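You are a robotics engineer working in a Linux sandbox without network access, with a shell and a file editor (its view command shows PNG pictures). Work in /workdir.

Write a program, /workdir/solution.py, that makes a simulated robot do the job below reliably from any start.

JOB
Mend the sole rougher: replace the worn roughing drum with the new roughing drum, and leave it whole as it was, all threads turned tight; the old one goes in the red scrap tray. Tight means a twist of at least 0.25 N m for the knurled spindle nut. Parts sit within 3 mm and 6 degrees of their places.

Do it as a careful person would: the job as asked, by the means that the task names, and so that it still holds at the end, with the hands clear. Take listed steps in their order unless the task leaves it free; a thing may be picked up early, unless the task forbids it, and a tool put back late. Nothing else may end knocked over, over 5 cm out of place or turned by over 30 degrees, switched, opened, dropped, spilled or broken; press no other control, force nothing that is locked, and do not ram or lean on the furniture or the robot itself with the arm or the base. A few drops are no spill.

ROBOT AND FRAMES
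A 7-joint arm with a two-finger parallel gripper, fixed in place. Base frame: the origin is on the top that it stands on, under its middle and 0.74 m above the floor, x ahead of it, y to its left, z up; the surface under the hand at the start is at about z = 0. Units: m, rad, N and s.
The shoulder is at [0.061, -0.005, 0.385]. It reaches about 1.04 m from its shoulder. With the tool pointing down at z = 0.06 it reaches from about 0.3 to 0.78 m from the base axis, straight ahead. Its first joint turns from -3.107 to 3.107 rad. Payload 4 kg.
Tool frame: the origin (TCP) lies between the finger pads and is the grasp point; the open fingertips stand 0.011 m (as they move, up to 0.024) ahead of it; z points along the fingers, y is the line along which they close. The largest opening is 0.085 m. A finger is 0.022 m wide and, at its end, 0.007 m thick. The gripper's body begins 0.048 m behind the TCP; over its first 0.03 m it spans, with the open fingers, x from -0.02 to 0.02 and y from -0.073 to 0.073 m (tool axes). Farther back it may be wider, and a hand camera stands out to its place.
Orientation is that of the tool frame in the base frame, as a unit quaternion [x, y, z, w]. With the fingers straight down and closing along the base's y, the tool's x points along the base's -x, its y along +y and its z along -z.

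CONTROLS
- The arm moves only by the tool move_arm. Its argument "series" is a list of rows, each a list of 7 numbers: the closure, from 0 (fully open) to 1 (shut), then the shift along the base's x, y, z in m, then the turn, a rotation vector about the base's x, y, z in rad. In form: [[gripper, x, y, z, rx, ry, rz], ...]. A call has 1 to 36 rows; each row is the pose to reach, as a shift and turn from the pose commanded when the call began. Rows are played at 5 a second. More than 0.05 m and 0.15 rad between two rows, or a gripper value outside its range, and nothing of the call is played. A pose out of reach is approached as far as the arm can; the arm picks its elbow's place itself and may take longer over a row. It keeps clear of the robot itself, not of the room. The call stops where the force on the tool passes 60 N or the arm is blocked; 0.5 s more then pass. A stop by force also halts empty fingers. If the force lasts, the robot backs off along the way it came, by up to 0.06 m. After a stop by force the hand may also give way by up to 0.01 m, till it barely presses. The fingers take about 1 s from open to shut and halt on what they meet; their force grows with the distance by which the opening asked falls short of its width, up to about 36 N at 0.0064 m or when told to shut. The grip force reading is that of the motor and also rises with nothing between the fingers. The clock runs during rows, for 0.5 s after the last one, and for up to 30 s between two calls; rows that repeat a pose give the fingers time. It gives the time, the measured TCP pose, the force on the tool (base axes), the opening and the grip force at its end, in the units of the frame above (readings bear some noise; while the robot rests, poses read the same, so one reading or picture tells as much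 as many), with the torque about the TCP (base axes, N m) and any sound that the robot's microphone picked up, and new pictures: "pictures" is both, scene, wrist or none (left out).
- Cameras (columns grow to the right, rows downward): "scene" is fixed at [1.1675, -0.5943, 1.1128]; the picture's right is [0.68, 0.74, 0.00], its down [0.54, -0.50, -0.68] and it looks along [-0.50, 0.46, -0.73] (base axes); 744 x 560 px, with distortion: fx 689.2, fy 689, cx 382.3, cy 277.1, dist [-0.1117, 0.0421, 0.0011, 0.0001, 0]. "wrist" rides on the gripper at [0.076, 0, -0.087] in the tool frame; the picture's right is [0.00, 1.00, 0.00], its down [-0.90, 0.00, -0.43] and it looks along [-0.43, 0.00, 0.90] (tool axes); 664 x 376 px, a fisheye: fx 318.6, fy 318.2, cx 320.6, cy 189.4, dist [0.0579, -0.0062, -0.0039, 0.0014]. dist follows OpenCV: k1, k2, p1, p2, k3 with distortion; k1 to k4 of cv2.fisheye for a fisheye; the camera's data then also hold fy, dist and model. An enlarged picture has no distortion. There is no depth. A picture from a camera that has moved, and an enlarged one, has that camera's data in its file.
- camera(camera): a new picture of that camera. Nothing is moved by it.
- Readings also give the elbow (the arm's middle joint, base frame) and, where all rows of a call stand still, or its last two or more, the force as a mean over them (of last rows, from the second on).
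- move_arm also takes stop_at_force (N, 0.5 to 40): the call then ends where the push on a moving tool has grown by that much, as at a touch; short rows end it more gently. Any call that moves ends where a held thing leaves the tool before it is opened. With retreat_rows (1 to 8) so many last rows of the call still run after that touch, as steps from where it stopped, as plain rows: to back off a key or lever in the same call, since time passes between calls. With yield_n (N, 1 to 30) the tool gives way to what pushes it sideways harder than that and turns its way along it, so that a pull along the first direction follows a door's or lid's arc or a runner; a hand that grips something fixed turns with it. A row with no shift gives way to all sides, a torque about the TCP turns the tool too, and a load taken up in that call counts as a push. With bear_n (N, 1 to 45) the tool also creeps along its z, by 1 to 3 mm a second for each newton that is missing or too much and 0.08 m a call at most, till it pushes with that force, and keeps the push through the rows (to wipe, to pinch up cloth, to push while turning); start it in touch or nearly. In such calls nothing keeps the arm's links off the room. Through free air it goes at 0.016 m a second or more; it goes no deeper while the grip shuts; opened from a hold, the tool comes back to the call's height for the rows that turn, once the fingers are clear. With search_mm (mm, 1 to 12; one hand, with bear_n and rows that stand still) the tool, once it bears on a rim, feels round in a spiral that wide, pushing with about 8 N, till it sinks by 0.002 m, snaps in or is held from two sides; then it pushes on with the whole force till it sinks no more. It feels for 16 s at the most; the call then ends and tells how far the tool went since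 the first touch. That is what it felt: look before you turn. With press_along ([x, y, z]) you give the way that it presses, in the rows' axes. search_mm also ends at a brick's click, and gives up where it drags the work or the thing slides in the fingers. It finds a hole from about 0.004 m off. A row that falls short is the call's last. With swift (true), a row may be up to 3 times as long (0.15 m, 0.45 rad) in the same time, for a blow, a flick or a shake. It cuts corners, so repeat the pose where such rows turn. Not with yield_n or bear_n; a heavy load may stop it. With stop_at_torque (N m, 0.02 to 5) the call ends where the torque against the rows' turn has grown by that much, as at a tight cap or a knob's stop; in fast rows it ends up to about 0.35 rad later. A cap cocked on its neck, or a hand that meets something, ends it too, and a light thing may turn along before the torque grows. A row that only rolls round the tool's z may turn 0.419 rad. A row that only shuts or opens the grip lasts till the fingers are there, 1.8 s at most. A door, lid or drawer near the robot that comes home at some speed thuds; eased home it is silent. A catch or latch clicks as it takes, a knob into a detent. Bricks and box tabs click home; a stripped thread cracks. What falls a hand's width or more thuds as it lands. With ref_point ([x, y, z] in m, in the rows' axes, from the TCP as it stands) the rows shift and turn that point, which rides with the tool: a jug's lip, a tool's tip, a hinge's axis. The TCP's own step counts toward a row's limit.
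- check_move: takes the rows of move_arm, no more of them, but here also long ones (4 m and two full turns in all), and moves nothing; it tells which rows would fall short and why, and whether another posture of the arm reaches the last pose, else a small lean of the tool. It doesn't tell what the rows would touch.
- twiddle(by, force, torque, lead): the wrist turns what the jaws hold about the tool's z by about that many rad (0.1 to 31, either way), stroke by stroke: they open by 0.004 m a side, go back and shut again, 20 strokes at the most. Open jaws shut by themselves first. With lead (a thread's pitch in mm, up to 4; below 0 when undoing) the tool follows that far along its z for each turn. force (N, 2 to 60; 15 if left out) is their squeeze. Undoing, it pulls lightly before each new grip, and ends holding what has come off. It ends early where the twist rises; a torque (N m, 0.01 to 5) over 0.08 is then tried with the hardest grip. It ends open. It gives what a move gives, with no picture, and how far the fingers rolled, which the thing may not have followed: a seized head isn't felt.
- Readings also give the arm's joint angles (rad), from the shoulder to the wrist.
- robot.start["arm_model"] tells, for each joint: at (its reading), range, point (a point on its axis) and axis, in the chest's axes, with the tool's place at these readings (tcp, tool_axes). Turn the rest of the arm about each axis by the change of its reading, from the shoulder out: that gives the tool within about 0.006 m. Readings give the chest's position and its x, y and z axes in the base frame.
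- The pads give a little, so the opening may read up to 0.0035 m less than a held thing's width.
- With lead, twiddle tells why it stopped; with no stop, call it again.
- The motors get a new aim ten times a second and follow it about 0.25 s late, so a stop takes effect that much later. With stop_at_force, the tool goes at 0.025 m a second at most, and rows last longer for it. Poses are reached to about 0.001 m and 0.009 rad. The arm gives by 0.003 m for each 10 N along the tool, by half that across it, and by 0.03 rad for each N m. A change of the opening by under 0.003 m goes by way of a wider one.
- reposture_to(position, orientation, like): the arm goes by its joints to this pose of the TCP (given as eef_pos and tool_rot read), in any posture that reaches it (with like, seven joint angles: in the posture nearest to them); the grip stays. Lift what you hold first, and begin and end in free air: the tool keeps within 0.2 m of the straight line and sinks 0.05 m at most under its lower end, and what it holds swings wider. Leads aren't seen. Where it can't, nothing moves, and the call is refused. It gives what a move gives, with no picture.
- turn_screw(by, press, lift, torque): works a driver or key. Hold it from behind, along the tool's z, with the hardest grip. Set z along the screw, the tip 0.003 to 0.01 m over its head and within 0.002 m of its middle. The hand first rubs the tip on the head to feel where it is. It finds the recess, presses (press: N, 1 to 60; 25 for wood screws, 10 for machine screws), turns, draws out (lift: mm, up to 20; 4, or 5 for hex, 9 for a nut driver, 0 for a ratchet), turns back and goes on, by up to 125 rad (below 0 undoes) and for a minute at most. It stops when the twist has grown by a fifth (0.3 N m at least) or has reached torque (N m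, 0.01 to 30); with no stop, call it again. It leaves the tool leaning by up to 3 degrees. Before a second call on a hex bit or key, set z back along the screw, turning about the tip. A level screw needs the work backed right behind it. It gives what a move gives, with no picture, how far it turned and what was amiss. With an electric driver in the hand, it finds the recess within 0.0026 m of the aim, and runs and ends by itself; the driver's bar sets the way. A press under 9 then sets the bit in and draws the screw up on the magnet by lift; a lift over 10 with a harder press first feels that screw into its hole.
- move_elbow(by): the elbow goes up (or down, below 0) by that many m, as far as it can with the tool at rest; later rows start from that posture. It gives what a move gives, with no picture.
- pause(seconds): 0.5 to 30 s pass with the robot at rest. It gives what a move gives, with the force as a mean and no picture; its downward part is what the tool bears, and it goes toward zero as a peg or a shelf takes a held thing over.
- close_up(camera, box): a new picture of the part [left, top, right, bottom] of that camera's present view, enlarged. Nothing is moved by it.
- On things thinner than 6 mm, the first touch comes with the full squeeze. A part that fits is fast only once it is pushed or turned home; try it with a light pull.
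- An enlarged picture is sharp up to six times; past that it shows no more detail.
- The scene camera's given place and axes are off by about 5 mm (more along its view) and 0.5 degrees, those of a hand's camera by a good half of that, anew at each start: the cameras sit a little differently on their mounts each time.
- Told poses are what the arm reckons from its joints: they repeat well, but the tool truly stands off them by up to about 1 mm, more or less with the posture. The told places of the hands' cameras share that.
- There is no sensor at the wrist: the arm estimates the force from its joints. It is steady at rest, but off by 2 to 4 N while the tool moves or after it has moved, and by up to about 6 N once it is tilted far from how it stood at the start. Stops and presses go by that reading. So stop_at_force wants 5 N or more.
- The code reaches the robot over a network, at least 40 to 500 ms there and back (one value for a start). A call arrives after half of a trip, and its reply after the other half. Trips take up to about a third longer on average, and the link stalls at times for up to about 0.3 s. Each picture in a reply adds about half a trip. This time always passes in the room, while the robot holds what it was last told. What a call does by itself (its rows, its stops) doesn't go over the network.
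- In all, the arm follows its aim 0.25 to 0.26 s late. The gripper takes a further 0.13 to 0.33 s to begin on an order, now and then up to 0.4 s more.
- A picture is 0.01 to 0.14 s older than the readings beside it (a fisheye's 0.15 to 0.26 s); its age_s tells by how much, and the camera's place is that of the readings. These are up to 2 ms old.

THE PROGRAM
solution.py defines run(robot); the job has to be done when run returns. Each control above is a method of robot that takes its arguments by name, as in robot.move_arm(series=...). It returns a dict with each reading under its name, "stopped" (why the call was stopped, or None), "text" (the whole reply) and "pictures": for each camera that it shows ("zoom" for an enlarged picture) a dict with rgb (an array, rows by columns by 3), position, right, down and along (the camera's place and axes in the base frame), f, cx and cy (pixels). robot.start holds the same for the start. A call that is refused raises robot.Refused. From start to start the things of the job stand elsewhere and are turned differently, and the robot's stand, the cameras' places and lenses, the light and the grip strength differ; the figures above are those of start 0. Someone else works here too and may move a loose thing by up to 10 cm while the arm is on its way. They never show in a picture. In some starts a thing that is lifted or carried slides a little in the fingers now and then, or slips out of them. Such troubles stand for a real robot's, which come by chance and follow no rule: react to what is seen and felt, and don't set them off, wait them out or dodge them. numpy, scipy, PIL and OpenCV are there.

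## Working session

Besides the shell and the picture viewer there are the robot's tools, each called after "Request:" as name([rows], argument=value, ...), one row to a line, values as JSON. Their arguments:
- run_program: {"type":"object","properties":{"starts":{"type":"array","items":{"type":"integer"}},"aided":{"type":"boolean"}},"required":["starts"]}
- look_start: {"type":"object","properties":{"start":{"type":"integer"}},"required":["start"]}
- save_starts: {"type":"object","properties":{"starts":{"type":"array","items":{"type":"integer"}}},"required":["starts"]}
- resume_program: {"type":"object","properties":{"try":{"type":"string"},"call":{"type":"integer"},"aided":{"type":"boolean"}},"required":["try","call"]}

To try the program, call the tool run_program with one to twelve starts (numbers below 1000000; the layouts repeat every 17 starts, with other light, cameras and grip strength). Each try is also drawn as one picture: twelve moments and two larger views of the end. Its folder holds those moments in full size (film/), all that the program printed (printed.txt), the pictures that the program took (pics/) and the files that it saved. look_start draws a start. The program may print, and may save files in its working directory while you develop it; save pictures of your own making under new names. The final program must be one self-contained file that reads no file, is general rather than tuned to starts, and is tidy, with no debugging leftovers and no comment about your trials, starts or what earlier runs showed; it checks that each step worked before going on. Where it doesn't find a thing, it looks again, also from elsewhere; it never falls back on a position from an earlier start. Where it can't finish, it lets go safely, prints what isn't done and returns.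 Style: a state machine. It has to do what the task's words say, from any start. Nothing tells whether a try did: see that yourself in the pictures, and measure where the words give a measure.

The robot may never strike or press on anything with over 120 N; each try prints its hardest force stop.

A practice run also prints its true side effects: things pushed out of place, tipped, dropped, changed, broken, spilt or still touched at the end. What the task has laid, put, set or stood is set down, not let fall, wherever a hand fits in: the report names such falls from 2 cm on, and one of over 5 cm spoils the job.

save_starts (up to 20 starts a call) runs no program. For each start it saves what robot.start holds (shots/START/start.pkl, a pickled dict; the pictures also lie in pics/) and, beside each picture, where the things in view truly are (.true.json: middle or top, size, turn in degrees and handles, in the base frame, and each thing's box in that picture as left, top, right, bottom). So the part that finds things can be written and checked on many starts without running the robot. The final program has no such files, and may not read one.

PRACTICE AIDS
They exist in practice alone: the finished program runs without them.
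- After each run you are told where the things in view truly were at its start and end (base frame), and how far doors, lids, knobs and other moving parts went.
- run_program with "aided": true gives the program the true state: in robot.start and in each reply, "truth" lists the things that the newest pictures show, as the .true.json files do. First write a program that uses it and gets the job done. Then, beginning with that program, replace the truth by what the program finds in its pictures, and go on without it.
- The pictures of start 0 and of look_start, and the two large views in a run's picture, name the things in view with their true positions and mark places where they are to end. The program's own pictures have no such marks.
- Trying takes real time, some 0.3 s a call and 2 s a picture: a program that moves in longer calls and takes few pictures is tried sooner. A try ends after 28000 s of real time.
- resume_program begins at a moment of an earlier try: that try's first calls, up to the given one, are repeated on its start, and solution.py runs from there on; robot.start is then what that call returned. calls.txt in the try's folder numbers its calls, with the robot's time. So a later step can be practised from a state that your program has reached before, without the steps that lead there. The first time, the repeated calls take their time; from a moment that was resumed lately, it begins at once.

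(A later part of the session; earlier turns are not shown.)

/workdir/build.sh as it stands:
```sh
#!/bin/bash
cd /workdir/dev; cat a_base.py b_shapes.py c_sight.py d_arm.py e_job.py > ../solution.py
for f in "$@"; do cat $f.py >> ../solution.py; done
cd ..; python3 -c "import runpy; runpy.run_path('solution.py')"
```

View /tmp/g1.png

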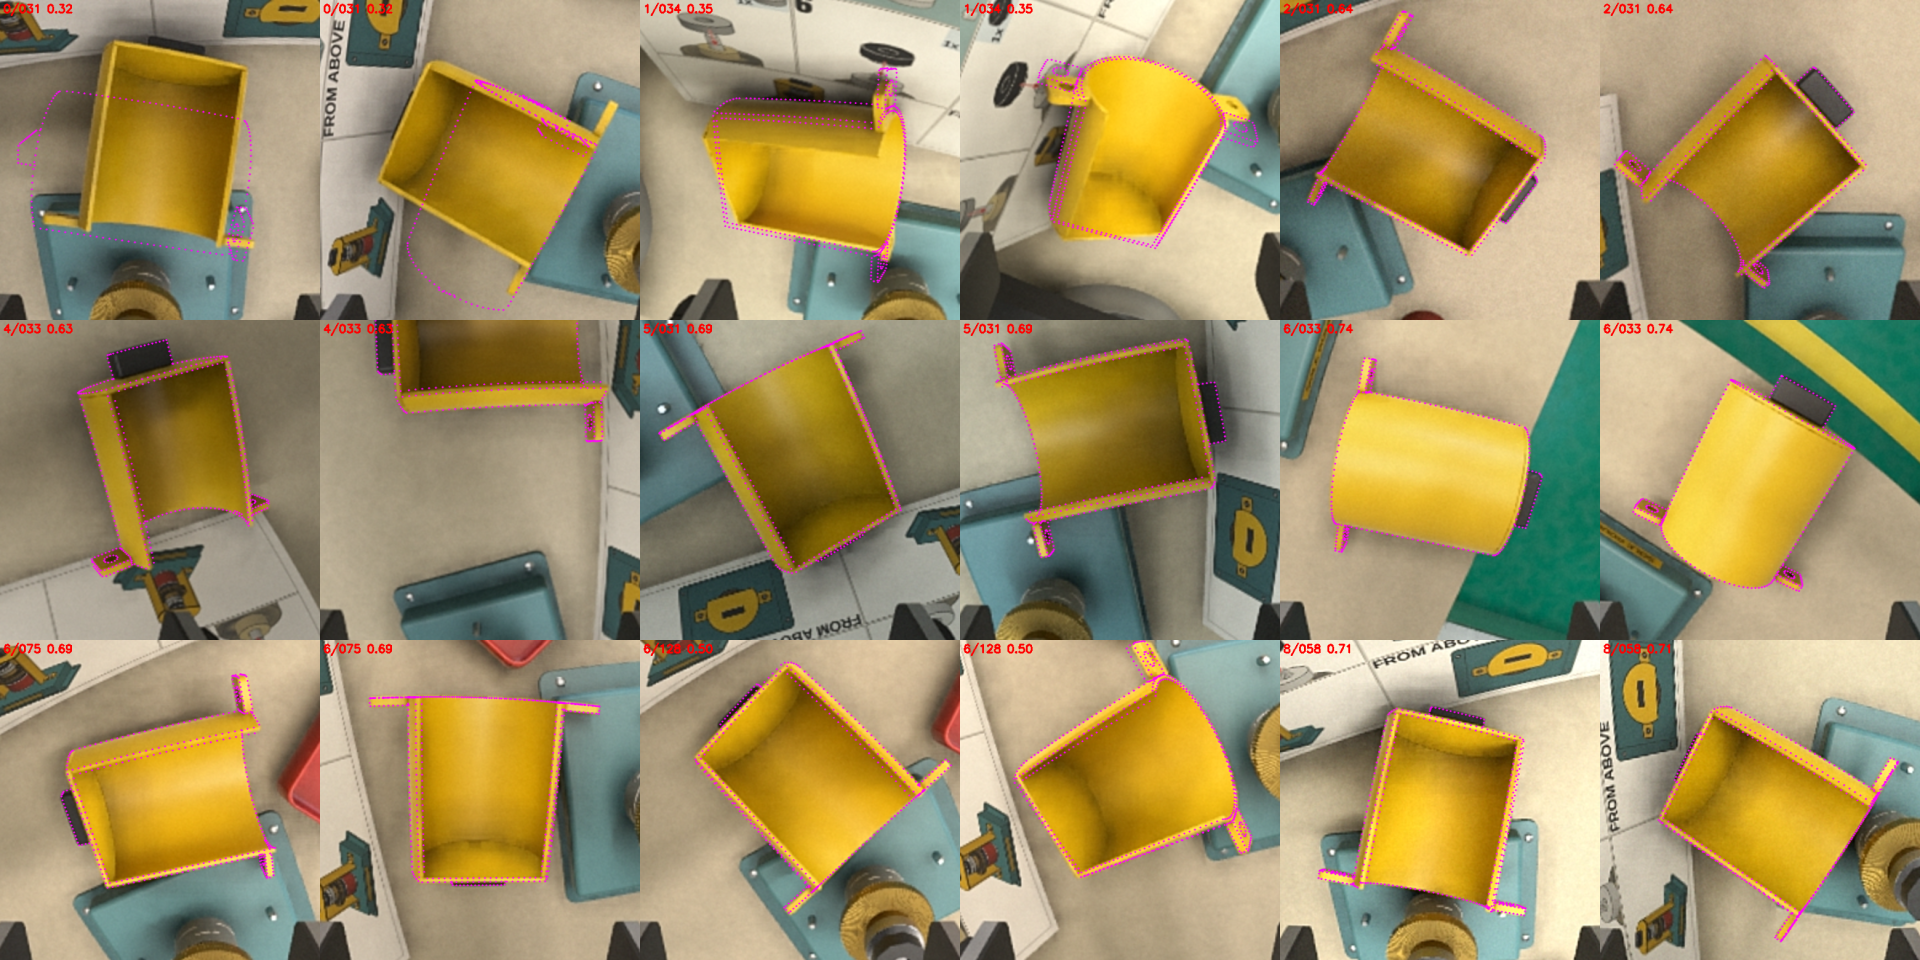

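```bash
cd /workdir && ./build.sh && wc -l solution.py && ls dev && cat dev/a_base.py
```

```text
1470 solution.py
a_base.py
aided1.py
b_shapes.py
bench.py
c_sight.py
cam.py
d_arm.py
data.py
e1.py
e2.py
e3.py
e4.py
e_job.py
first.py
hb.py
kin.py
lib0.py
lib1.py
mkres.py
o1.py
o2.py
plan.py
sb.py
solution_034.py
solution_041.py
z_cal.py
z_drop.py
z_elbow.py
z_guard.py
z_ins.py
z_lim.py
z_log.py
z_res.py
z_three.py
z_tq.py
"""Mends the sole rougher: takes it apart, swaps the worn drum for the new one and builds it up again.

Things are found by fitting models of their edges to the pictures. A state machine works through the steps,
looks at each result, and goes looking for any part that has slipped, fallen or been moved.
"""
import collections
import contextlib
import dataclasses
import enum
import itertools

import cv2
import numpy as np
from scipy.spatial.transform import Rotation

UP = np.array([0.0, 0.0, 1.0])


# ---------------------------------------------------------------- poses (4 x 4 matrices)

def wrap(angle):
    return (angle + np.pi) % (2 * np.pi) - np.pi


def frame(position=(0, 0, 0), turn=(0, 0, 0)):
    pose = np.eye(4)
    pose[:3, :3] = Rotation.from_rotvec(turn).as_matrix()
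    pose[:3, 3] = position
    return pose


def upright(x, y, z=0.0, yaw=0.0):
    return frame((x, y, z), (0, 0, yaw))


def inverse(pose):
    out = np.eye(4)
    out[:3, :3] = pose[:3, :3].T
    out[:3, 3] = -pose[:3, :3].T @ pose[:3, 3]
    return out


def apply(pose, points):
    return np.asarray(points, float) @ pose[:3, :3].T + pose[:3, 3]


def shifted(pose, by):
    return frame(by) @ pose


def raised(pose, by):
    return shifted(pose, (0, 0, by))


def turn_between(first, second):
    return Rotation.from_matrix(second[:3, :3] @ first[:3, :3].T).as_rotvec()


def blend(first, second, share):
    pose = frame(turn=share * turn_between(first, second)) @ first
    pose[:3, 3] = first[:3, 3] + share * (second[:3, 3] - first[:3, 3])
    return pose


def apart(first, second):
    return np.linalg.norm(first[:2, 3] - second[:2, 3])


def yaw_of(pose):
    return np.arctan2(pose[1, 0], pose[0, 0])


def lean_of(pose):
    return np.arccos(np.clip(pose[2, 2], -1, 1))


def hand_pose(position, heading, tilt=0.0):
    """Fingers down with the camera towards the heading; a tilt swings the fingers that way too."""
    return frame(position, (0, 0, heading)) @ frame(turn=(np.pi, 0, 0)) @ frame(turn=(0, tilt, 0))


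def heading_of(tool):
    return np.arctan2(tool[0, 1], -tool[1, 1])


def fingertip(opening):
    """How far the fingertips stand ahead of the TCP."""
    return np.sqrt(0.057 ** 2 - (opening / 2 - 0.005) ** 2) - 0.032
```

```bash
cd /workdir && cat dev/b_shapes.py
```

```text
# ---------------------------------------------------------------- shapes, built of convex prisms

COLOURS = {  # ranges of hue (degrees), saturation and brightness
    "yellow": ((30, 65), (0.45, 1), (0.12, 1)), "teal": ((60, 205), (0.07, 0.55), (0.15, 0.9)),
    "red": ((-15, 20), (0.36, 1), (0.15, 1)), "blue": ((192, 240), (0.3, 1), (0.12, 1)),
    "dark": ((-30, 330), (0, 0.15), (0, 0.52)), "grey": ((-30, 330), (0, 0.14), (0.2, 1)),
    "pale": ((-30, 330), (0, 0.35), (0.45, 1)), "table": ((15, 70), (0.05, 0.42), (0.3, 1))}
TABLE_RGB = np.array([0.755, 0.7, 0.59])  # as a camera without a cast shows it


def circle(radius, corners=32, start=0.0, end=None):
    angles = np.linspace(start, start + 2 * np.pi if end is None else end, corners, endpoint=end is not None)
    return radius * np.column_stack([np.cos(angles), np.sin(angles)])


def oblong(half_x, half_y, rounding=0.0, middle=(0, 0)):
    signs = ((1, 1), (-1, 1), (-1, -1), (1, -1))
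    arcs = [circle(rounding, 5 if rounding else 1, k * np.pi / 2, (k + 1) * np.pi / 2) for k in range(4)]
    inner = np.array([half_x, half_y]) - rounding
    return np.vstack([arc + inner * sign for arc, sign in zip(arcs, signs)]) + middle


def trace(outline, height, step):
    """Evenly spaced points round an outline, with its direction and outward normal at each."""
    sides = np.roll(outline, -1, 0) - outline
    lengths = np.linalg.norm(sides, axis=1)
    starts = np.cumsum(lengths) - lengths
    count = max(12, int(lengths.sum() / step))
    run = (np.arange(count) + 0.5) * lengths.sum() / count
    side = np.searchsorted(starts, run) - 1
    along = np.column_stack([sides[side] / lengths[side, None], np.zeros(count)])
    points = np.column_stack([outline[side], np.full(count, height)]) + along * (run - starts[side])[:, None]
    return points, along, np.cross(along, UP)


class Prism:
    """A convex solid: its planes, samples of its edges (point, direction, the two normals that meet there)
    and coloured patches (point, normal) on its side and ends. A hole is an outline drawn on both ends."""

    def __init__(self, outline, bottom, top, side=None, ends=None, hole=None, step=0.003, pose=np.eye(4)):
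        walls = np.cross(np.column_stack([np.roll(outline, -1, 0) - outline, np.zeros(len(outline))]), UP)
        walls /= np.linalg.norm(walls, axis=1, keepdims=True)
        edges, creases, patches, colours = [], [], [], []
        for height, facing in ((top, UP), (bottom, -UP)):
            edges += [(point, along, facing, out) for point, along, out in zip(*trace(outline, height, step))]
            if hole is not None:
                edges += [(point, along, facing, facing) for point, along, _ in zip(*trace(hole, height, step))]
            if ends:
                points = trace(0.72 * outline + 0.28 * outline.mean(0), height, 4 * step)[0]
                patches += [(point, facing) for point in points]
                colours += [list(COLOURS).index(ends)] * len(points)
        if side:
            points, _, outs = trace(outline, (bottom + top) / 2, 4 * step)
            patches += zip(points, outs)
            colours += [list(COLOURS).index(side)] * len(points)
        creases += [True] * len(edges)
        for corner, before, after in zip(outline, np.roll(walls, 1, 0), walls):
            for height in np.arange(bottom + step, top - step / 2, step):
                edges.append((np.r_[corner, height], UP, before, after))
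                creases.append(before @ after < 0.6)
        self.creases, self.colours = np.array(creases), np.array(colours, int)
        self.edges = np.reshape(edges, (-1, 4, 3)) @ pose[:3, :3].T
        self.patches = np.reshape(patches, (-1, 2, 3)) @ pose[:3, :3].T
        self.edges[:, 0] += pose[:3, 3]
        self.patches[:, 0] += pose[:3, 3]
        self.normals = np.vstack([walls, UP, -UP]) @ pose[:3, :3].T
        self.offsets = np.r_[(walls[:, :2] * outline).sum(1), top, -bottom] + self.normals @ pose[:3, 3]

    def distance(self, points):
        return (points @ self.normals.T - self.offsets).max(-1)

    def crossings(self, eye, points):
        """How far along the rays from the points to the eye each plane is passed inwards, and how far outwards."""
        rate = (eye - points) @ self.normals.T + 1e-12
        crossing = (self.offsets - 0.0006 - points @ self.normals.T) / rate
        return np.where(rate < 0, crossing, 0), np.where(rate > 0, crossing, 1)

    def hides(self, eye, points):
        inwards, outwards = self.crossings(eye, points)
        return inwards.max(1, initial=0) < outwards.min(1)


class Hood(Prism):
    """A prism with a cavity, which is open below and along the last side of its outline."""

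    def __init__(self, outline, bottom, top, colour, cavity):
        super().__init__(outline, bottom, top, colour, colour, step=0.004)
        edges, creases = np.vstack([self.edges, cavity.edges]), np.r_[self.creases, cavity.creases]
        openings = self.normals[[-3, -1]]
        self.closed, closed = ((normals @ openings.T).max(-1) < 0.999 for normals in (self.normals, edges[:, 2:]))
        edges[len(self.edges):, 2:][closed[len(self.edges):]] *= -1
        self.edges, self.creases = edges[closed.any(1)], creases[closed.any(1)]

    def hides(self, eye, points):
        inwards, outwards = self.crossings(eye, points)
        walled = self.closed[inwards.argmax(1)] & (inwards.max(1) > 0) | self.closed[outwards.argmin(1)]
        return walled & (inwards.max(1, initial=0) < outwards.min(1))


class Shape:
    def __init__(self, *prisms):
        self.prisms = prisms
        edges, creases, patches, colours = (np.concatenate([getattr(prism, name) for prism in prisms])
                                            for name in ("edges", "creases", "patches", "colours"))
        bare = self.distance(edges[:, 0]) > -0.0004
        self.edges, self.creases, self.points = edges[bare], creases[bare], edges[bare, 0]
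        bare = self.distance(patches[:, 0] + 0.001 * patches[:, 1]) > 0
        self.patches, self.colours = patches[bare], colours[bare]
        self.middle = (self.points.min(0) + self.points.max(0)) / 2
        self.radius = np.linalg.norm(self.points - self.middle, axis=1).max()

    def distance(self, points):
        return np.min([prism.distance(points) for prism in self.prisms], 0)

    def hides(self, eye, points):
        return np.any([prism.hides(eye, points) for prism in self.prisms], 0)

    def edges_facing(self, eye):
        """Creases show from either side, curved walls only at their outline."""
        first, second = (((eye - self.points) * self.edges[:, k]).sum(1) > 0 for k in (2, 3))
        return self.edges[np.where(self.creases, first | second, first ^ second)]

    def patches_facing(self, eye):
        rays = eye - self.patches[:, 0]
        facing = (rays * self.patches[:, 1]).sum(1) > 0.3 * np.linalg.norm(rays, axis=1)
        return self.patches[facing, 0], self.colours[facing]


def distance_to(bodies, points):
    """Distance of points from the nearest of some (shape, pose) bodies."""
    return np.min([shape.distance(apply(inverse(pose), points)) for shape, pose in bodies], 0)


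def hidden_by(bodies, eye, points):
    hidden = np.zeros(len(points), bool)
    for shape, pose in bodies:
        hidden |= shape.hides(apply(inverse(pose), eye), apply(inverse(pose), points))
    return hidden


def overlaps(shape, pose, bodies):
    core = shape.middle + 0.7 * (shape.points[::5] - shape.middle)
    return bool(bodies) and np.mean(distance_to(bodies, apply(pose, core)) < 0) > 0.3


def ring(radius, bottom, top, side=None, ends=None, bore=0.0074, corners=32):
    return Prism(circle(radius, corners), bottom, top, side, ends, circle(bore, 16), 0.002)


def block(half_x, half_y, bottom, top, pose=np.eye(4)):
    return Prism(oblong(half_x, half_y), bottom, top, step=1, pose=pose)


def post(radius, bottom, top, middle=(0, 0)):
    return Prism(circle(radius, 12) + middle, bottom, top, step=1)


def guard_prisms(foot):
    ears = [Prism(oblong(0.0123, 0.0118, 0.003, (x, 0)), foot, foot + 0.0051, hole=circle(0.0053, 12) + (x, 0))
            for x in (-PIN, PIN)]
    outside, inside = (circle(radius, 24, -beyond, np.pi + beyond) for radius, beyond in ((0.0521, 0.524), (0.049, 0.561)))
    return [Hood(outside, foot, foot + 0.124, "yellow", Prism(inside, foot, foot + 0.121, step=0.004)),
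            Prism(oblong(0.0215, 0.0065, 0.002, (0, 0.012)), foot + 0.123, foot + 0.1432), *ears]


BLOCK_TOP, GUARD_SEAT, SPINDLE_TOP, PIN, TRAY_FLOOR = 0.030, 0.034, 0.140, 0.064, 0.004
BASE = Shape(Prism(oblong(0.1053, 0.0752, 0.010), 0, 0.0036, step=0.006),
             Prism(oblong(0.0845, 0.0696, 0.006), 0.002, BLOCK_TOP, None, "teal", step=0.006))
MACHINE = Shape(*BASE.prisms, *guard_prisms(GUARD_SEAT))
GUARD = Shape(*guard_prisms(0))
NUT = Shape(ring(0.019, 0.004, 0.0172, "dark", "dark", 0.0063, 10), ring(0.012, 0, 0.005, bore=0.0063))
FLANGE = Shape(ring(0.0208, 0, 0.0116, None, "grey"))
BRUSH = Shape(ring(0.0363, 0.0005, 0.0106, "yellow", "yellow"), ring(0.0179, 0.0106, 0.0231))
SPACER = Shape(ring(0.0149, 0, 0.014, "blue", "blue"))
WORN_DRUM = Shape(ring(0.0264, 0, 0.0357, None, "dark"))
NEW_DRUM = Shape(ring(0.0265, 0, 0.036, "red", "dark"))
TRAY = Shape(Prism(oblong(0.0633, 0.0633, 0.012), 0, 0.040, "red", "red", step=0.005))
BOARD = frame((0, -0.0965, 0), (1.1, 0, 0))
LEAFLET = Shape(Prism(oblong(0.21, 0.149, middle=(0, 0.149)), -0.002, 0, None, "pale", step=0.012, pose=BOARD),
                Prism(oblong(0.047, 0.035, middle=(0.101, 0.048)), 0, 0.0002, None, "teal", step=0.006, pose=BOARD))

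ON_TABLE = [(Shape(block(2, 2, -0.1, 0)), np.eye(4))]
WALLS = Shape(block(2, 0.5, -1, 2, frame((0, 0.94, 0))), block(0.5, 2, -1, 2, frame((-1.09, 0, 0))))
ROBOT_STAND = Shape(post(0.104, 0, 0.08), block(0.108, 0.17, 0.075, 0.106, frame((0.016, 0.042, 0))),
                    post(0.05, 0.1, 0.45, (0.06, 0)), post(0.035, 0.1, 0.8, (-0.04, 0.16)))
SPINDLE = Shape(post(0.006, BLOCK_TOP, SPINDLE_TOP), *(post(0.0035, BLOCK_TOP, 0.05, (x, 0)) for x in (-PIN, PIN)))
TRAY_WALLS = Shape(*(block(0.003, 0.065, 0, 0.04, upright(0, 0, 0, k * np.pi / 2) @ frame((0.062, 0, 0)))
                     for k in range(4)))
LEAFLET_STAND = Shape(block(0.21, 0.15, -0.1, 0, BOARD @ frame((0, 0.15, 0))))
```

```bash
cd /workdir && cat dev/c_sight.py
```

```text
# ---------------------------------------------------------------- seeing

def look_up(image, pixels):
    columns, rows = (np.clip(pixels[..., k] + 0.5, 0, image.shape[1 - k] - 1).astype(int) for k in (0, 1))
    return image[rows, columns]


class View:
    """One picture with its camera; a picture from the wrist also knows where the fingers hide things."""

    def __init__(self, picture, gains, tool=None, opening=None, mount=np.eye(4)):
        self.lens, self.pose, self.grains = picture, frame(picture["position"]), {}
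        axes = np.column_stack([picture[name] for name in ("right", "down", "along")])
        self.pose[:3, :3] = Rotation.from_matrix(axes).as_matrix()
        self.pose = self.pose @ mount
        image = cv2.GaussianBlur(np.asarray(picture["rgb"], np.float32), (0, 0), 0.6)
        self.slopes = [cv2.Scharr(image, -1, *axis) / 32 for axis in ((1, 0), (0, 1))]
        self.open = np.zeros(image.shape[:2], np.uint8)
        self.open[3:-3, 3:-3] = 1
        if tool is not None:
            self.mask_fingers(tool, opening)
        self.image = cv2.GaussianBlur(image, (0, 0), 0.8) / 255
        self.sort_colours(gains)

    def sort_colours(self, gains):
        """Gives each pixel one bit for each colour that it has, once the gains have evened out the camera's cast."""
        shades = cv2.cvtColor(np.float32((self.image * gains).clip(0, min(1, *gains))), cv2.COLOR_RGB2HSV)
        tint = np.interp(shades[..., 2], (0.25, 0.32), (0.13, 0))  # what dark faces take on from their surroundings
        shades[..., 0], shades[..., 1] = (shades[..., 0] + 30) % 360 - 30, np.maximum(shades[..., 1] - tint, 0)
        self.colours = sum((cv2.inRange(shades, *np.transpose(ranges)) & self.open).astype(int) << bit
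                           for bit, ranges in enumerate(COLOURS.values()))

    def mask_fingers(self, tool, opening):
        half, tip = opening / 2, fingertip(opening)
        for sign in (-1, 1):
            for box in (((-0.012, 0.012), (half - 0.0005, half + 0.009), (tip - 0.040, tip + 0.001)),
                        ((-0.016, 0.016), (half + 0.004, half + 0.018), (tip - 0.050, tip - 0.014)),
                        ((-0.022, 0.022), (half / 2 - 0.005, half / 2 + 0.055), (-0.060, tip - 0.040))):
                corners = np.array(list(itertools.product(*box))) * (1, sign, 1)
                hull = cv2.convexHull(self.project(apply(tool, corners)).round().astype(np.int32))
                cv2.fillConvexPoly(self.open, hull, 0)

    def project(self, points, mount=np.eye(4)):
        local = apply(inverse(self.pose @ mount), points)
        depth = np.maximum(local[..., 2], 1e-4)
        x, y = local[..., 0] / depth, local[..., 1] / depth
        square, k = x * x + y * y, self.lens["dist"]
        if self.lens["model"] == "fisheye":
            radius = np.sqrt(square) + 1e-9
            angle = np.arctan(radius)
            scale = angle * np.polyval([*k[::-1], 1], angle * angle) / radius
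            x, y = x * scale, y * scale
        else:
            square = np.minimum(square, 1.0)
            scale = np.polyval([k[4], k[1], k[0], 1], square)
            x, y = (x * scale + 2 * k[2] * x * y + k[3] * (square + 2 * x * x),
                    y * scale + 2 * k[3] * x * y + k[2] * (square + 2 * y * y))
        return np.stack([self.lens["f"] * x + self.lens["cx"], self.lens["fy"] * y + self.lens["cy"]], -1)

    def grain(self, blur):
        """The direction of the picture's edges, as a complex number at twice the angle of their normal."""
        if blur not in self.grains:
            dx, dy = self.slopes
            xx, xy, yy = (cv2.GaussianBlur((a * b).sum(-1) * self.open, (0, 0), blur)
                          for a, b in ((dx, dx), (dx, dy), (dy, dy)))
            self.grains[blur] = (xx - yy + 2j * xy) / (xx + yy + 60 / blur) * self.open
        return self.grains[blur]

    def scan(self, shape, pose, steps):
        """Tries the pose on a grid spanned by two steps; gives the best agreement of edges and colours, and where."""
        grid = np.array(list(itertools.product(range(-SCAN, SCAN + 1), repeat=2)))

        def pixels(points):
            at = self.project(apply(pose, points) + np.vstack([np.zeros(3), steps])[:, None])
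            return at[0] + np.tensordot(grid, at[1:] - at[0], 1)

        eye = apply(inverse(pose), self.pose[:3, 3])
        patches, colours = shape.patches_facing(eye)
        colour = (look_up(self.colours, pixels(patches)) >> colours & 1).mean(1) if len(patches) else np.ones(1)
        if colour.max() < 0.3:
            return 0.0, pose
        edges = shape.edges_facing(eye)
        edges = edges[::len(edges) // 120 + 1]
        edges = edges[~shape.hides(eye, edges[:, 0])]
        if not len(edges):
            return 0.0, pose
        at, ahead = (self.project(apply(pose, edges[:, 0] + share * edges[:, 1])) for share in (0, 1e-4))
        direction = np.exp(-2j * np.angle((ahead - at) @ (1, 1j)))
        stride = np.linalg.norm(steps[0]) * self.lens["f"] / np.linalg.norm(eye - shape.middle)
        grain = look_up(self.grain(float(np.clip(round(0.7 * stride) / 2, 1, 4))), pixels(edges[:, 0]))
        score = -(grain * direction).real.mean(1) * np.minimum(0.3 + colour, 1)
        return score.max(), shifted(pose, grid[score.argmax()] @ steps)

    def match(self, shape, pose, others, reach, mount):
        """For the shape's visible edge samples: the sample, its normal in the picture, the nearest edge, its merit."""
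        edges = shape.edges_facing(apply(inverse(pose), self.pose[:3, 3]))
        world = apply(pose, edges[:, 0])
        pixels = self.project(world, mount)
        along = self.project(world + 1e-4 * edges[:, 1] @ pose[:3, :3].T, mount) - pixels
        length = np.linalg.norm(along, axis=1)
        seen = (look_up(self.open, pixels) > 0) & (length > 0.25 * np.median(length))
        seen[seen] = ~hidden_by([(shape, pose), *others], self.pose[:3, 3], world[seen])
        if not seen.any():
            return np.zeros((0, 3)), np.zeros((0, 2)), np.zeros((0, 2)), np.zeros(0)
        pixels, along = pixels[seen], along[seen] / length[seen, None]
        normals = along[:, ::-1] * (1, -1)
        steps = np.arange(-reach - 0.5, reach + 0.75, 0.5)
        probes = (pixels[:, None] + steps[:, None] * normals[:, None]).astype(np.float32)
        slopes = np.stack([cv2.remap(slope, probes, None, cv2.INTER_CUBIC) for slope in self.slopes], -1)
        across, askew = ((np.einsum("nsck,nk->nsc", slopes, way) ** 2).sum(-1) for way in (normals, along))
        strength = np.sqrt(np.maximum(across - 2 * askew, 0))
        before, middle, after = strength[:, :-2], strength[:, 1:-1], strength[:, 2:]
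        merit = (middle >= before) * (middle > after) * middle / (middle + 8) * look_up(self.open, probes[:, 1:-1])
        best = np.argmax(merit * np.exp(-(steps[1:-1] / reach) ** 2), 1)
        before, middle, after, merit = (rows[np.arange(len(best)), best] for rows in (before, middle, after, merit))
        offsets = steps[1:-1][best] + np.clip((after - before) / (4 * (2 * middle - before - after) + 1e-6), -0.5, 0.5)
        return edges[seen, 0], normals, pixels + offsets[:, None] * normals, merit

    def colour_share(self, shape, pose, others):
        """How well the least fitting of the shape's colours shows where it should."""
        patches, colours = shape.patches_facing(apply(inverse(pose), self.pose[:3, 3]))
        world = apply(pose, patches)
        seen = look_up(self.open, self.project(world)) > 0
        seen &= ~hidden_by([(shape, pose), *others], self.pose[:3, 3], world)
        hits = look_up(self.colours, self.project(world)) >> colours & 1
        shares = [hits[seen & (colours == bit)] for bit in set(colours)]
        return min([share.mean() for share in shares if len(share) > 2], default=0.5)


SCAN = 7  # grid steps to either side in one scan
NEAREST, FARTHEST = 0.19, 1.02  # from the robot's axis
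Sighting = collections.namedtuple("Sighting", "rating pose mount")


def fit(shape, pose, views, doubt, others=(), mount_doubt=(0,) * 6, reaches=(5, 3, 2, 2)):
    """Pulls a shape's edges onto those in the views. The doubts are those of the pose, along and about the
    shape's own axes, and of the camera's mount. The rating tells how much of the shape was then seen."""
    doubt = np.r_[doubt, mount_doubt]
    free, change = np.flatnonzero(doubt), np.zeros(12)

    def changed(change):
        return (pose @ frame(shape.middle + change[:3], change[3:6]) @ frame(-shape.middle),
                frame(change[6:9], change[9:]))

    def misses(change):
        moved, mount = changed(change)
        return np.concatenate([((view.project(apply(moved, points), mount) - found) * normals).sum(1)
                               for view, (points, normals, found, _) in zip(views, matches)])

    for reach in reaches:
        moved, mount = changed(change)
        matches = [view.match(shape, moved, others, reach, mount) for view in views]
        merit = np.concatenate([match[3] for match in matches])
        if len(merit) < 20:
            return Sighting(0.0, pose, np.eye(4))
        miss, step = misses(change), np.zeros(len(free))
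        slope = np.column_stack([(misses(change + 1e-6 * np.eye(12)[k]) - miss) / 1e-6 for k in free])
        for _ in range(6):
            weight = merit / (1 + ((miss + slope @ step) / (0.4 * reach)) ** 2) ** 2
            step = -np.linalg.solve((slope.T * weight) @ slope + np.diag(doubt[free] ** -2.0),
                                    (slope.T * weight) @ miss + change[free] / doubt[free] ** 2)
        change[free] += step
    moved, mount = changed(change)
    met = np.minimum(2.5 * merit, 1) * np.exp(-(miss + slope @ step) ** 2)
    seen = np.array([len(match[3]) for match in matches])
    due = np.array([len(shape.edges_facing(apply(inverse(moved), view.pose[:3, 3]))) for view in views])
    colour = np.average([view.colour_share(shape, moved, others) for view in views], weights=seen)
    return Sighting(met.mean() * min((seen / due).max() / 0.45, 1) * min(0.2 + 1.3 * colour, 1), moved, mount)


def best_of(sightings):
    return max(sightings, key=lambda sighting: sighting.rating, default=Sighting(0.0, None, None))


def scan_step(shape):
    return np.clip(shape.radius / 12, 0.0015, 0.008)


def turns_of(shape, period=2 * np.pi):
    """Turns about the vertical, so close that a scan at one of them meets the shape's edges."""
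    count = max(1, int(np.ceil(period * shape.radius / (2.5 * scan_step(shape)))))
    return [upright(0, 0, 0, period * k / count) for k in range(count)]


def candidates(shape, views, stances, around, extent, doubt, others=()):
    """The likeliest sightings of a shape in one of some stances (poses over the origin) within a level square."""
    step = scan_step(shape)
    count = int(np.ceil(extent / ((2 * SCAN + 1) * step) - 0.5))
    cells = np.array(list(itertools.product(range(-count, count + 1), repeat=2))) * (2 * SCAN + 1) * step + around[:2]
    reach = np.linalg.norm(cells, axis=1)
    cells = cells[(reach > NEAREST) & (reach < FARTHEST)]
    middles = np.column_stack([cells, np.full(len(cells), apply(stances[0], shape.middle)[2])])
    scans = []
    for view in views:
        gaps = cv2.distanceTransform(1 - (view.colours >> shape.colours[-1] & 1).astype(np.uint8), cv2.DIST_L2, 3)
        size = (SCAN * step + shape.radius / 2) * view.lens["f"] / np.linalg.norm(middles - view.pose[:3, 3], axis=1)
        pixels = view.project(middles)
        inside = ((pixels > -size[:, None]) & (pixels < np.add(view.open.shape[::-1], size[:, None]))).all(1)
        corners = middles[:, None] + np.pad(oblong(SCAN * step, SCAN * step), ((0, 0), (0, 1)))
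        hidden = hidden_by(others, view.pose[:3, 3], corners.reshape(-1, 3)).reshape(-1, 4).all(1)
        likely = (look_up(gaps, pixels) < size) & ~hidden | (np.abs(cells - around[:2]).max(1) < step)
        for cell in cells[inside & likely]:
            tries = [view.scan(shape, shifted(stance, (*cell, 0)), step * np.eye(3)[:2]) for stance in stances]
            scans += sorted(tries, key=lambda scan: -scan[0])[:3 if count else None]
    scans.sort(key=lambda scan: -scan[0])
    poses = (pose for score, pose in scans if score > 0.1 and not overlaps(shape, pose, others))
    return [fit(shape, pose, views, doubt, others) for pose in itertools.islice(poses, 7 * len(views) + 1)]


def search(*arguments):
    return best_of(candidates(*arguments))
```

```bash
cd /workdir && cat dev/d_arm.py
```

```text
# ---------------------------------------------------------------- the arm

SHOULDER = np.array([0.06, 0.0, 0.385])
UPPER_ARM, FOREARM, HAND = 0.4208, 0.3144, 0.3095
LEAST_BEND, MOST_BEND = 0.35, 2.5  # of the elbow, which may turn over when it is straighter
WIDEST = 0.085
HALF_TURN = frame(turn=(0, 0, np.pi))


class Setback(Exception):
    """A move or a look did not come out as planned."""


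class Hindered(Setback):
    """The arm cannot get to a pose."""


class Dropped(Setback):
    """The held part has left the fingers."""


def azimuth(position):
    return np.arctan2(position[1] - SHOULDER[1], position[0] - SHOULDER[0])


def forearm_axes(joints):
    return frame(turn=(0, 0, joints[0])) @ frame(turn=(0, joints[1] + joints[3], 0))


def joints_for(tool):
    """The posture with the elbow straight above the line from shoulder to wrist."""
    wrist = tool[:3, 3] - HAND * tool[:3, 2] - SHOULDER
    bend = np.arccos(np.clip((wrist @ wrist - UPPER_ARM ** 2 - FOREARM ** 2) / (2 * UPPER_ARM * FOREARM), -1, 1))
    pitch = (np.arctan2(np.hypot(*wrist[:2]), wrist[2])
             - np.arctan2(FOREARM * np.sin(bend), UPPER_ARM + FOREARM * np.cos(bend)))
    joints = np.array([np.arctan2(wrist[1], wrist[0]), pitch, 0, bend, 0, 0, 0])
    hand = (inverse(forearm_axes(joints)) @ tool @ HALF_TURN)[:3, :3]
    sign = 1 if hand[0, 2] >= 0 else -1
    joints[4:] = (-np.arctan2(sign * hand[1, 2], sign * hand[0, 2]), sign * np.arccos(np.clip(hand[2, 2], -1, 1)),
                  -np.arctan2(sign * hand[2, 1], -sign * hand[2, 0]))
    return joints


def tool_at(joints):
    elbow = frame(SHOULDER, (0, 0, joints[0])) @ frame(turn=(0, joints[1], 0)) @ frame(UPPER_ARM * UP)
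    wrist = frame(elbow[:3, 3]) @ forearm_axes(joints) @ frame(FOREARM * UP, -joints[4] * UP)
    return wrist @ frame(turn=(0, joints[5], 0)) @ frame(HAND * UP, -joints[6] * UP) @ HALF_TURN


def slack(joints):
    """How far the posture keeps from the ends of the joints' travel, and from a forearm folded back under the elbow."""
    return min(2.9 - abs(joints[0]), joints[3] - LEAST_BEND, MOST_BEND - joints[3], 3.6 - joints[1] - joints[3],
               1.98 - abs(joints[5]), 2.7 - abs(joints[6]))


def strain(tool):
    """What a pose costs the arm: a rolled, straight or overbent wrist, and joints near their ends."""
    joints = joints_for(tool)
    if slack(joints) < 0:
        return np.inf
    straight = max(0.0, 0.3 - joints[5])
    return (0.15 + straight) * abs(joints[6]) + 2 * straight + 5 * max(0.0, 0.2 - slack(joints))


def hand_spheres(opening):
    """Spheres (x, y, z, radius) in the tool frame that cover fingers, palm, cameras and wrist."""
    tip, half = fingertip(opening), opening / 2
    side = [(x, half + 0.004, tip - back, 0.0045) for x in (-0.007, 0.007) for back in (0.004, 0.014, 0.024, 0.034)]
    side += [(0, half + 0.008, tip - 0.025, 0.009), (0, half + 0.013, tip - 0.045, 0.014),
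             (0, half / 2 + 0.032, -0.045, 0.015), (0, 0.053, -0.068, 0.021), (0, 0.025, -0.068, 0.021),
             (0.055, 0.03, -0.155, 0.025), (-0.046, 0.008, -0.105, 0.018), (-0.046, 0.008, -0.125, 0.018)]
    wrist = [(0, 0, -back, 0.045) for back in np.arange(0.12, 0.33, 0.04)]
    return np.vstack([side, np.multiply(side, (1, -1, 1, 1)), (0, 0, -0.068, 0.02), (0.083, 0, -0.107, 0.025), wrist])


def backed(tool, by):
    return tool @ frame(-by * UP)


def gaps(tools, spheres, bodies):
    """For each sphere, and three more along the forearm, the least gap to the bodies over all the tool poses."""
    def centres(tool):
        forearm = backed(tool, HAND)[:3, 3] - np.outer((0.07, 0.14, 0.21), forearm_axes(joints_for(tool))[:3, 2])
        return np.vstack([apply(tool, spheres[:, :3]), forearm])

    return (distance_to(bodies, np.array(list(map(centres, tools)))) - np.r_[spheres[:, 3], [0.05] * 3]).min(0)


def clearing_lift(tool, spheres, bodies):
    """By how much the hand has to be raised from a pose to keep well clear of the bodies, or at least clear."""
    for margin, lift in itertools.product((0.02, 0), np.arange(0, 0.35, 0.01)):
        if gaps([raised(tool, lift)], spheres, bodies).min() > margin:
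            return lift
    raise Hindered("there is no clear way")


def strides(start, end, stride=0.04):
    return max(np.linalg.norm(end[:3, 3] - start[:3, 3]) / stride, np.linalg.norm(turn_between(start, end)) / 0.135)


def steps_between(start, end, stride=0.04):
    count = max(1, int(np.ceil(strides(start, end, stride))))
    return [blend(start, end, k / count) for k in range(1, count + 1)]


class Arm:
    """Moves the tool to absolute poses, and notices when it falls short or loses what it holds."""

    def __init__(self, robot):
        self.robot, self.reading = robot, robot.start
        self.aim, self.width, self.mount = self.tool, WIDEST, np.eye(4)
        self.held_width, self.gains = None, {"wrist": np.ones(3), "scene": np.ones(3)}

    @property
    def tool(self):
        return frame(self.reading["eef_pos"], Rotation.from_quat(self.reading["tool_rot"]).as_rotvec())

    def view(self, camera="wrist"):
        hand = (self.tool, self.reading["opening"], self.mount) if camera == "wrist" else ()
        return View(self.reading["pictures"][camera], self.gains[camera], *hand)

    def order(self, control, **arguments):
        """Calls a control of the robot; gives why it stopped."""
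        self.reading = getattr(self.robot, control)(**arguments)
        stopped = self.reading["stopped"] or ""
        if self.held_width and ("left the tool" in stopped or self.reading["opening"] < self.held_width - 0.004):
            self.aim, self.held_width = self.tool, None
            raise Dropped("it has left the fingers")
        return stopped

    def rows(self, poses):
        return np.array([[1 - self.width / WIDEST, *(pose - self.aim)[:3, 3], *turn_between(self.aim, pose)]
                         for pose in poses]).tolist()

    def play(self, poses, **options):
        """Goes through the poses; tells whether a touch that was asked for ended the move."""
        while poses:
            batch, poses = poses[:20], poses[20:]
            stopped = self.order("move_arm", series=self.rows(batch), **options)
            if "as much as was asked" in stopped:
                way = (batch[-1] - self.aim)[:3, 3]
                self.aim = blend(self.aim, batch[-1], (self.tool - self.aim)[:3, 3] @ way / (way @ way))
                return True
            if "left the tool" in stopped:  # it was being let go, so the rest of the way still holds
                self.aim = self.tool
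                poses = batch[np.argmin([strides(self.aim, pose) for pose in batch]):] + poses
            elif stopped or "out of reach" in self.reading["text"]:
                self.aim = self.tool
                raise Hindered(stopped or "a pose is out of reach")
            else:
                self.aim = blend(batch[-1], self.tool, 0 if "stop_at_force" in options else 0.3)
        return False

    def line(self, target, stride=0.03):
        self.play(steps_between(self.aim, target, stride))

    def press_to(self, target, force):
        """Creeps towards the target till the tool stops twice at one place; tells whether it met anything."""
        last = None
        for _ in range(8):
            if not self.play(steps_between(self.aim, target, 0.005), stop_at_force=force):
                return False
            here = self.aim[:3, 3]
            if np.linalg.norm(target[:3, 3] - here) < 0.011 or last is not None and np.linalg.norm(here - last) < 0.001:
                break
            last = here
        return True

    def feel_down(self):
        """Bears on what stops the held part and feels round for the way on."""
        self.order("move_arm", series=self.rows([self.aim] * 3), bear_n=12, search_mm=5, press_along=[0, 0, -1])
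        self.aim = self.tool

    def set_fingers(self, width):
        self.width, self.held_width = float(np.clip(width, 0, WIDEST)), None
        self.play([self.aim] * 3)

    def look(self, cameras="wrist"):
        self.play([self.aim] * 2, pictures=cameras)
        return self.view()

    def twiddle(self, **options):
        stopped = self.order("twiddle", **options)
        self.aim = self.tool
        return "" if "left the tool" in stopped else stopped

    def rise(self, height):
        """Goes straight up to a height, or as far towards it as the arm can."""
        if self.aim[2, 3] < height:
            with contextlib.suppress(Hindered):
                self.line(raised(self.aim, height - self.aim[2, 3]), 0.02)

    def unwind(self, height, bodies):
        """Rises, draws away from the walls into free air and takes the plain posture there."""
        self.rise(height)
        places = np.column_stack([SHOULDER[:2] + circle(0.42, 50, -2.5, 2.5), np.full(50, height)])
        places = places[distance_to(bodies, places + 0.15 * UP) > 0.18]
        place = min(places, key=lambda place: np.linalg.norm(place - self.aim[:3, 3]), default=self.aim[:3, 3])
        with contextlib.suppress(Hindered):
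            self.line(shifted(self.aim, place - self.aim[:3, 3]))
        home = hand_pose(place, azimuth(place))
        stopped = self.order("reposture_to", position=home[:3, 3].tolist(), like=joints_for(home).tolist(),
                             orientation=Rotation.from_matrix(home[:3, :3]).as_quat().tolist())
        self.aim = self.tool if stopped else home

    def route(self, target, spheres, bodies):
        """The way to the target by the joints, arched just so high that it keeps clear of the bodies."""
        angles, start, end = self.reading["joint angles"], joints_for(self.aim), joints_for(target)
        start[6] += 2 * np.pi * round((angles[4] + angles[6] - start[4] - start[6]) / (2 * np.pi))
        knots = [tool_at(joints) for joints in np.linspace(start, end, 9)]
        count = int(sum(map(strides, knots, knots[1:])) / 0.85) + 2
        knots = [self.aim, *(tool_at(joints) for joints in np.linspace(start, end, count)[1:-1]), target]
        needs = np.array([clearing_lift(knot, spheres, bodies) for knot in knots])
        peak = max(knot[2, 3] + need for knot, need in zip(knots, needs))
        lifts = [min(needs[:k + 2].max(), needs[max(k - 1, 0):].max(), peak - knots[k][2, 3]) for k in range(count)]
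        arch = list(map(raised, knots, lifts))
        bends = [joints_for(pose)[3] for pose, lift in zip(arch, lifts) if lift]
        if slack(end) < 0 or not all(LEAST_BEND < bend < MOST_BEND for bend in bends):
            raise Hindered("there is no way within reach")
        legs = [leg for leg in itertools.pairwise([self.aim, *arch, target]) if strides(*leg) > 0.001]
        return [pose for leg in legs for pose in steps_between(*leg, 0.018 if self.held_width else 0.04)]

    def follow(self, poses):
        """Goes along a way through free air. Rolling the hand swings the elbow out, so that is raised in between."""
        for stretch in np.array_split(poses, len(poses) // 14 + 1):
            self.play(list(stretch))
            angles = self.reading["joint angles"]
            if angles[3] < 0:
                raise Hindered("the elbow has turned over")
            if abs(angles[2] * np.sin(angles[1])) > 0.45:
                self.order("move_elbow", by=0.3)

    def travel(self, target, bodies, load=np.zeros((0, 3))):
        """Takes the hand, with a load given as points in the tool frame, to a pose in free air."""
        spheres = np.vstack([hand_spheres(max(self.width, self.reading["opening"])),
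                             np.column_stack([load, np.full(len(load), -0.006)])])
        height = 0.38 + load[:, 2].max(initial=0)
        angles = self.reading["joint angles"]
        if not self.held_width and (abs(angles[2]) > 1.2 or abs(angles[4]) > 1.9):
            self.unwind(height, bodies)
        try:
            self.follow(self.route(target, spheres, bodies))
        except Hindered:
            self.unwind(height, bodies)
            self.follow(self.route(target, spheres, bodies))
```

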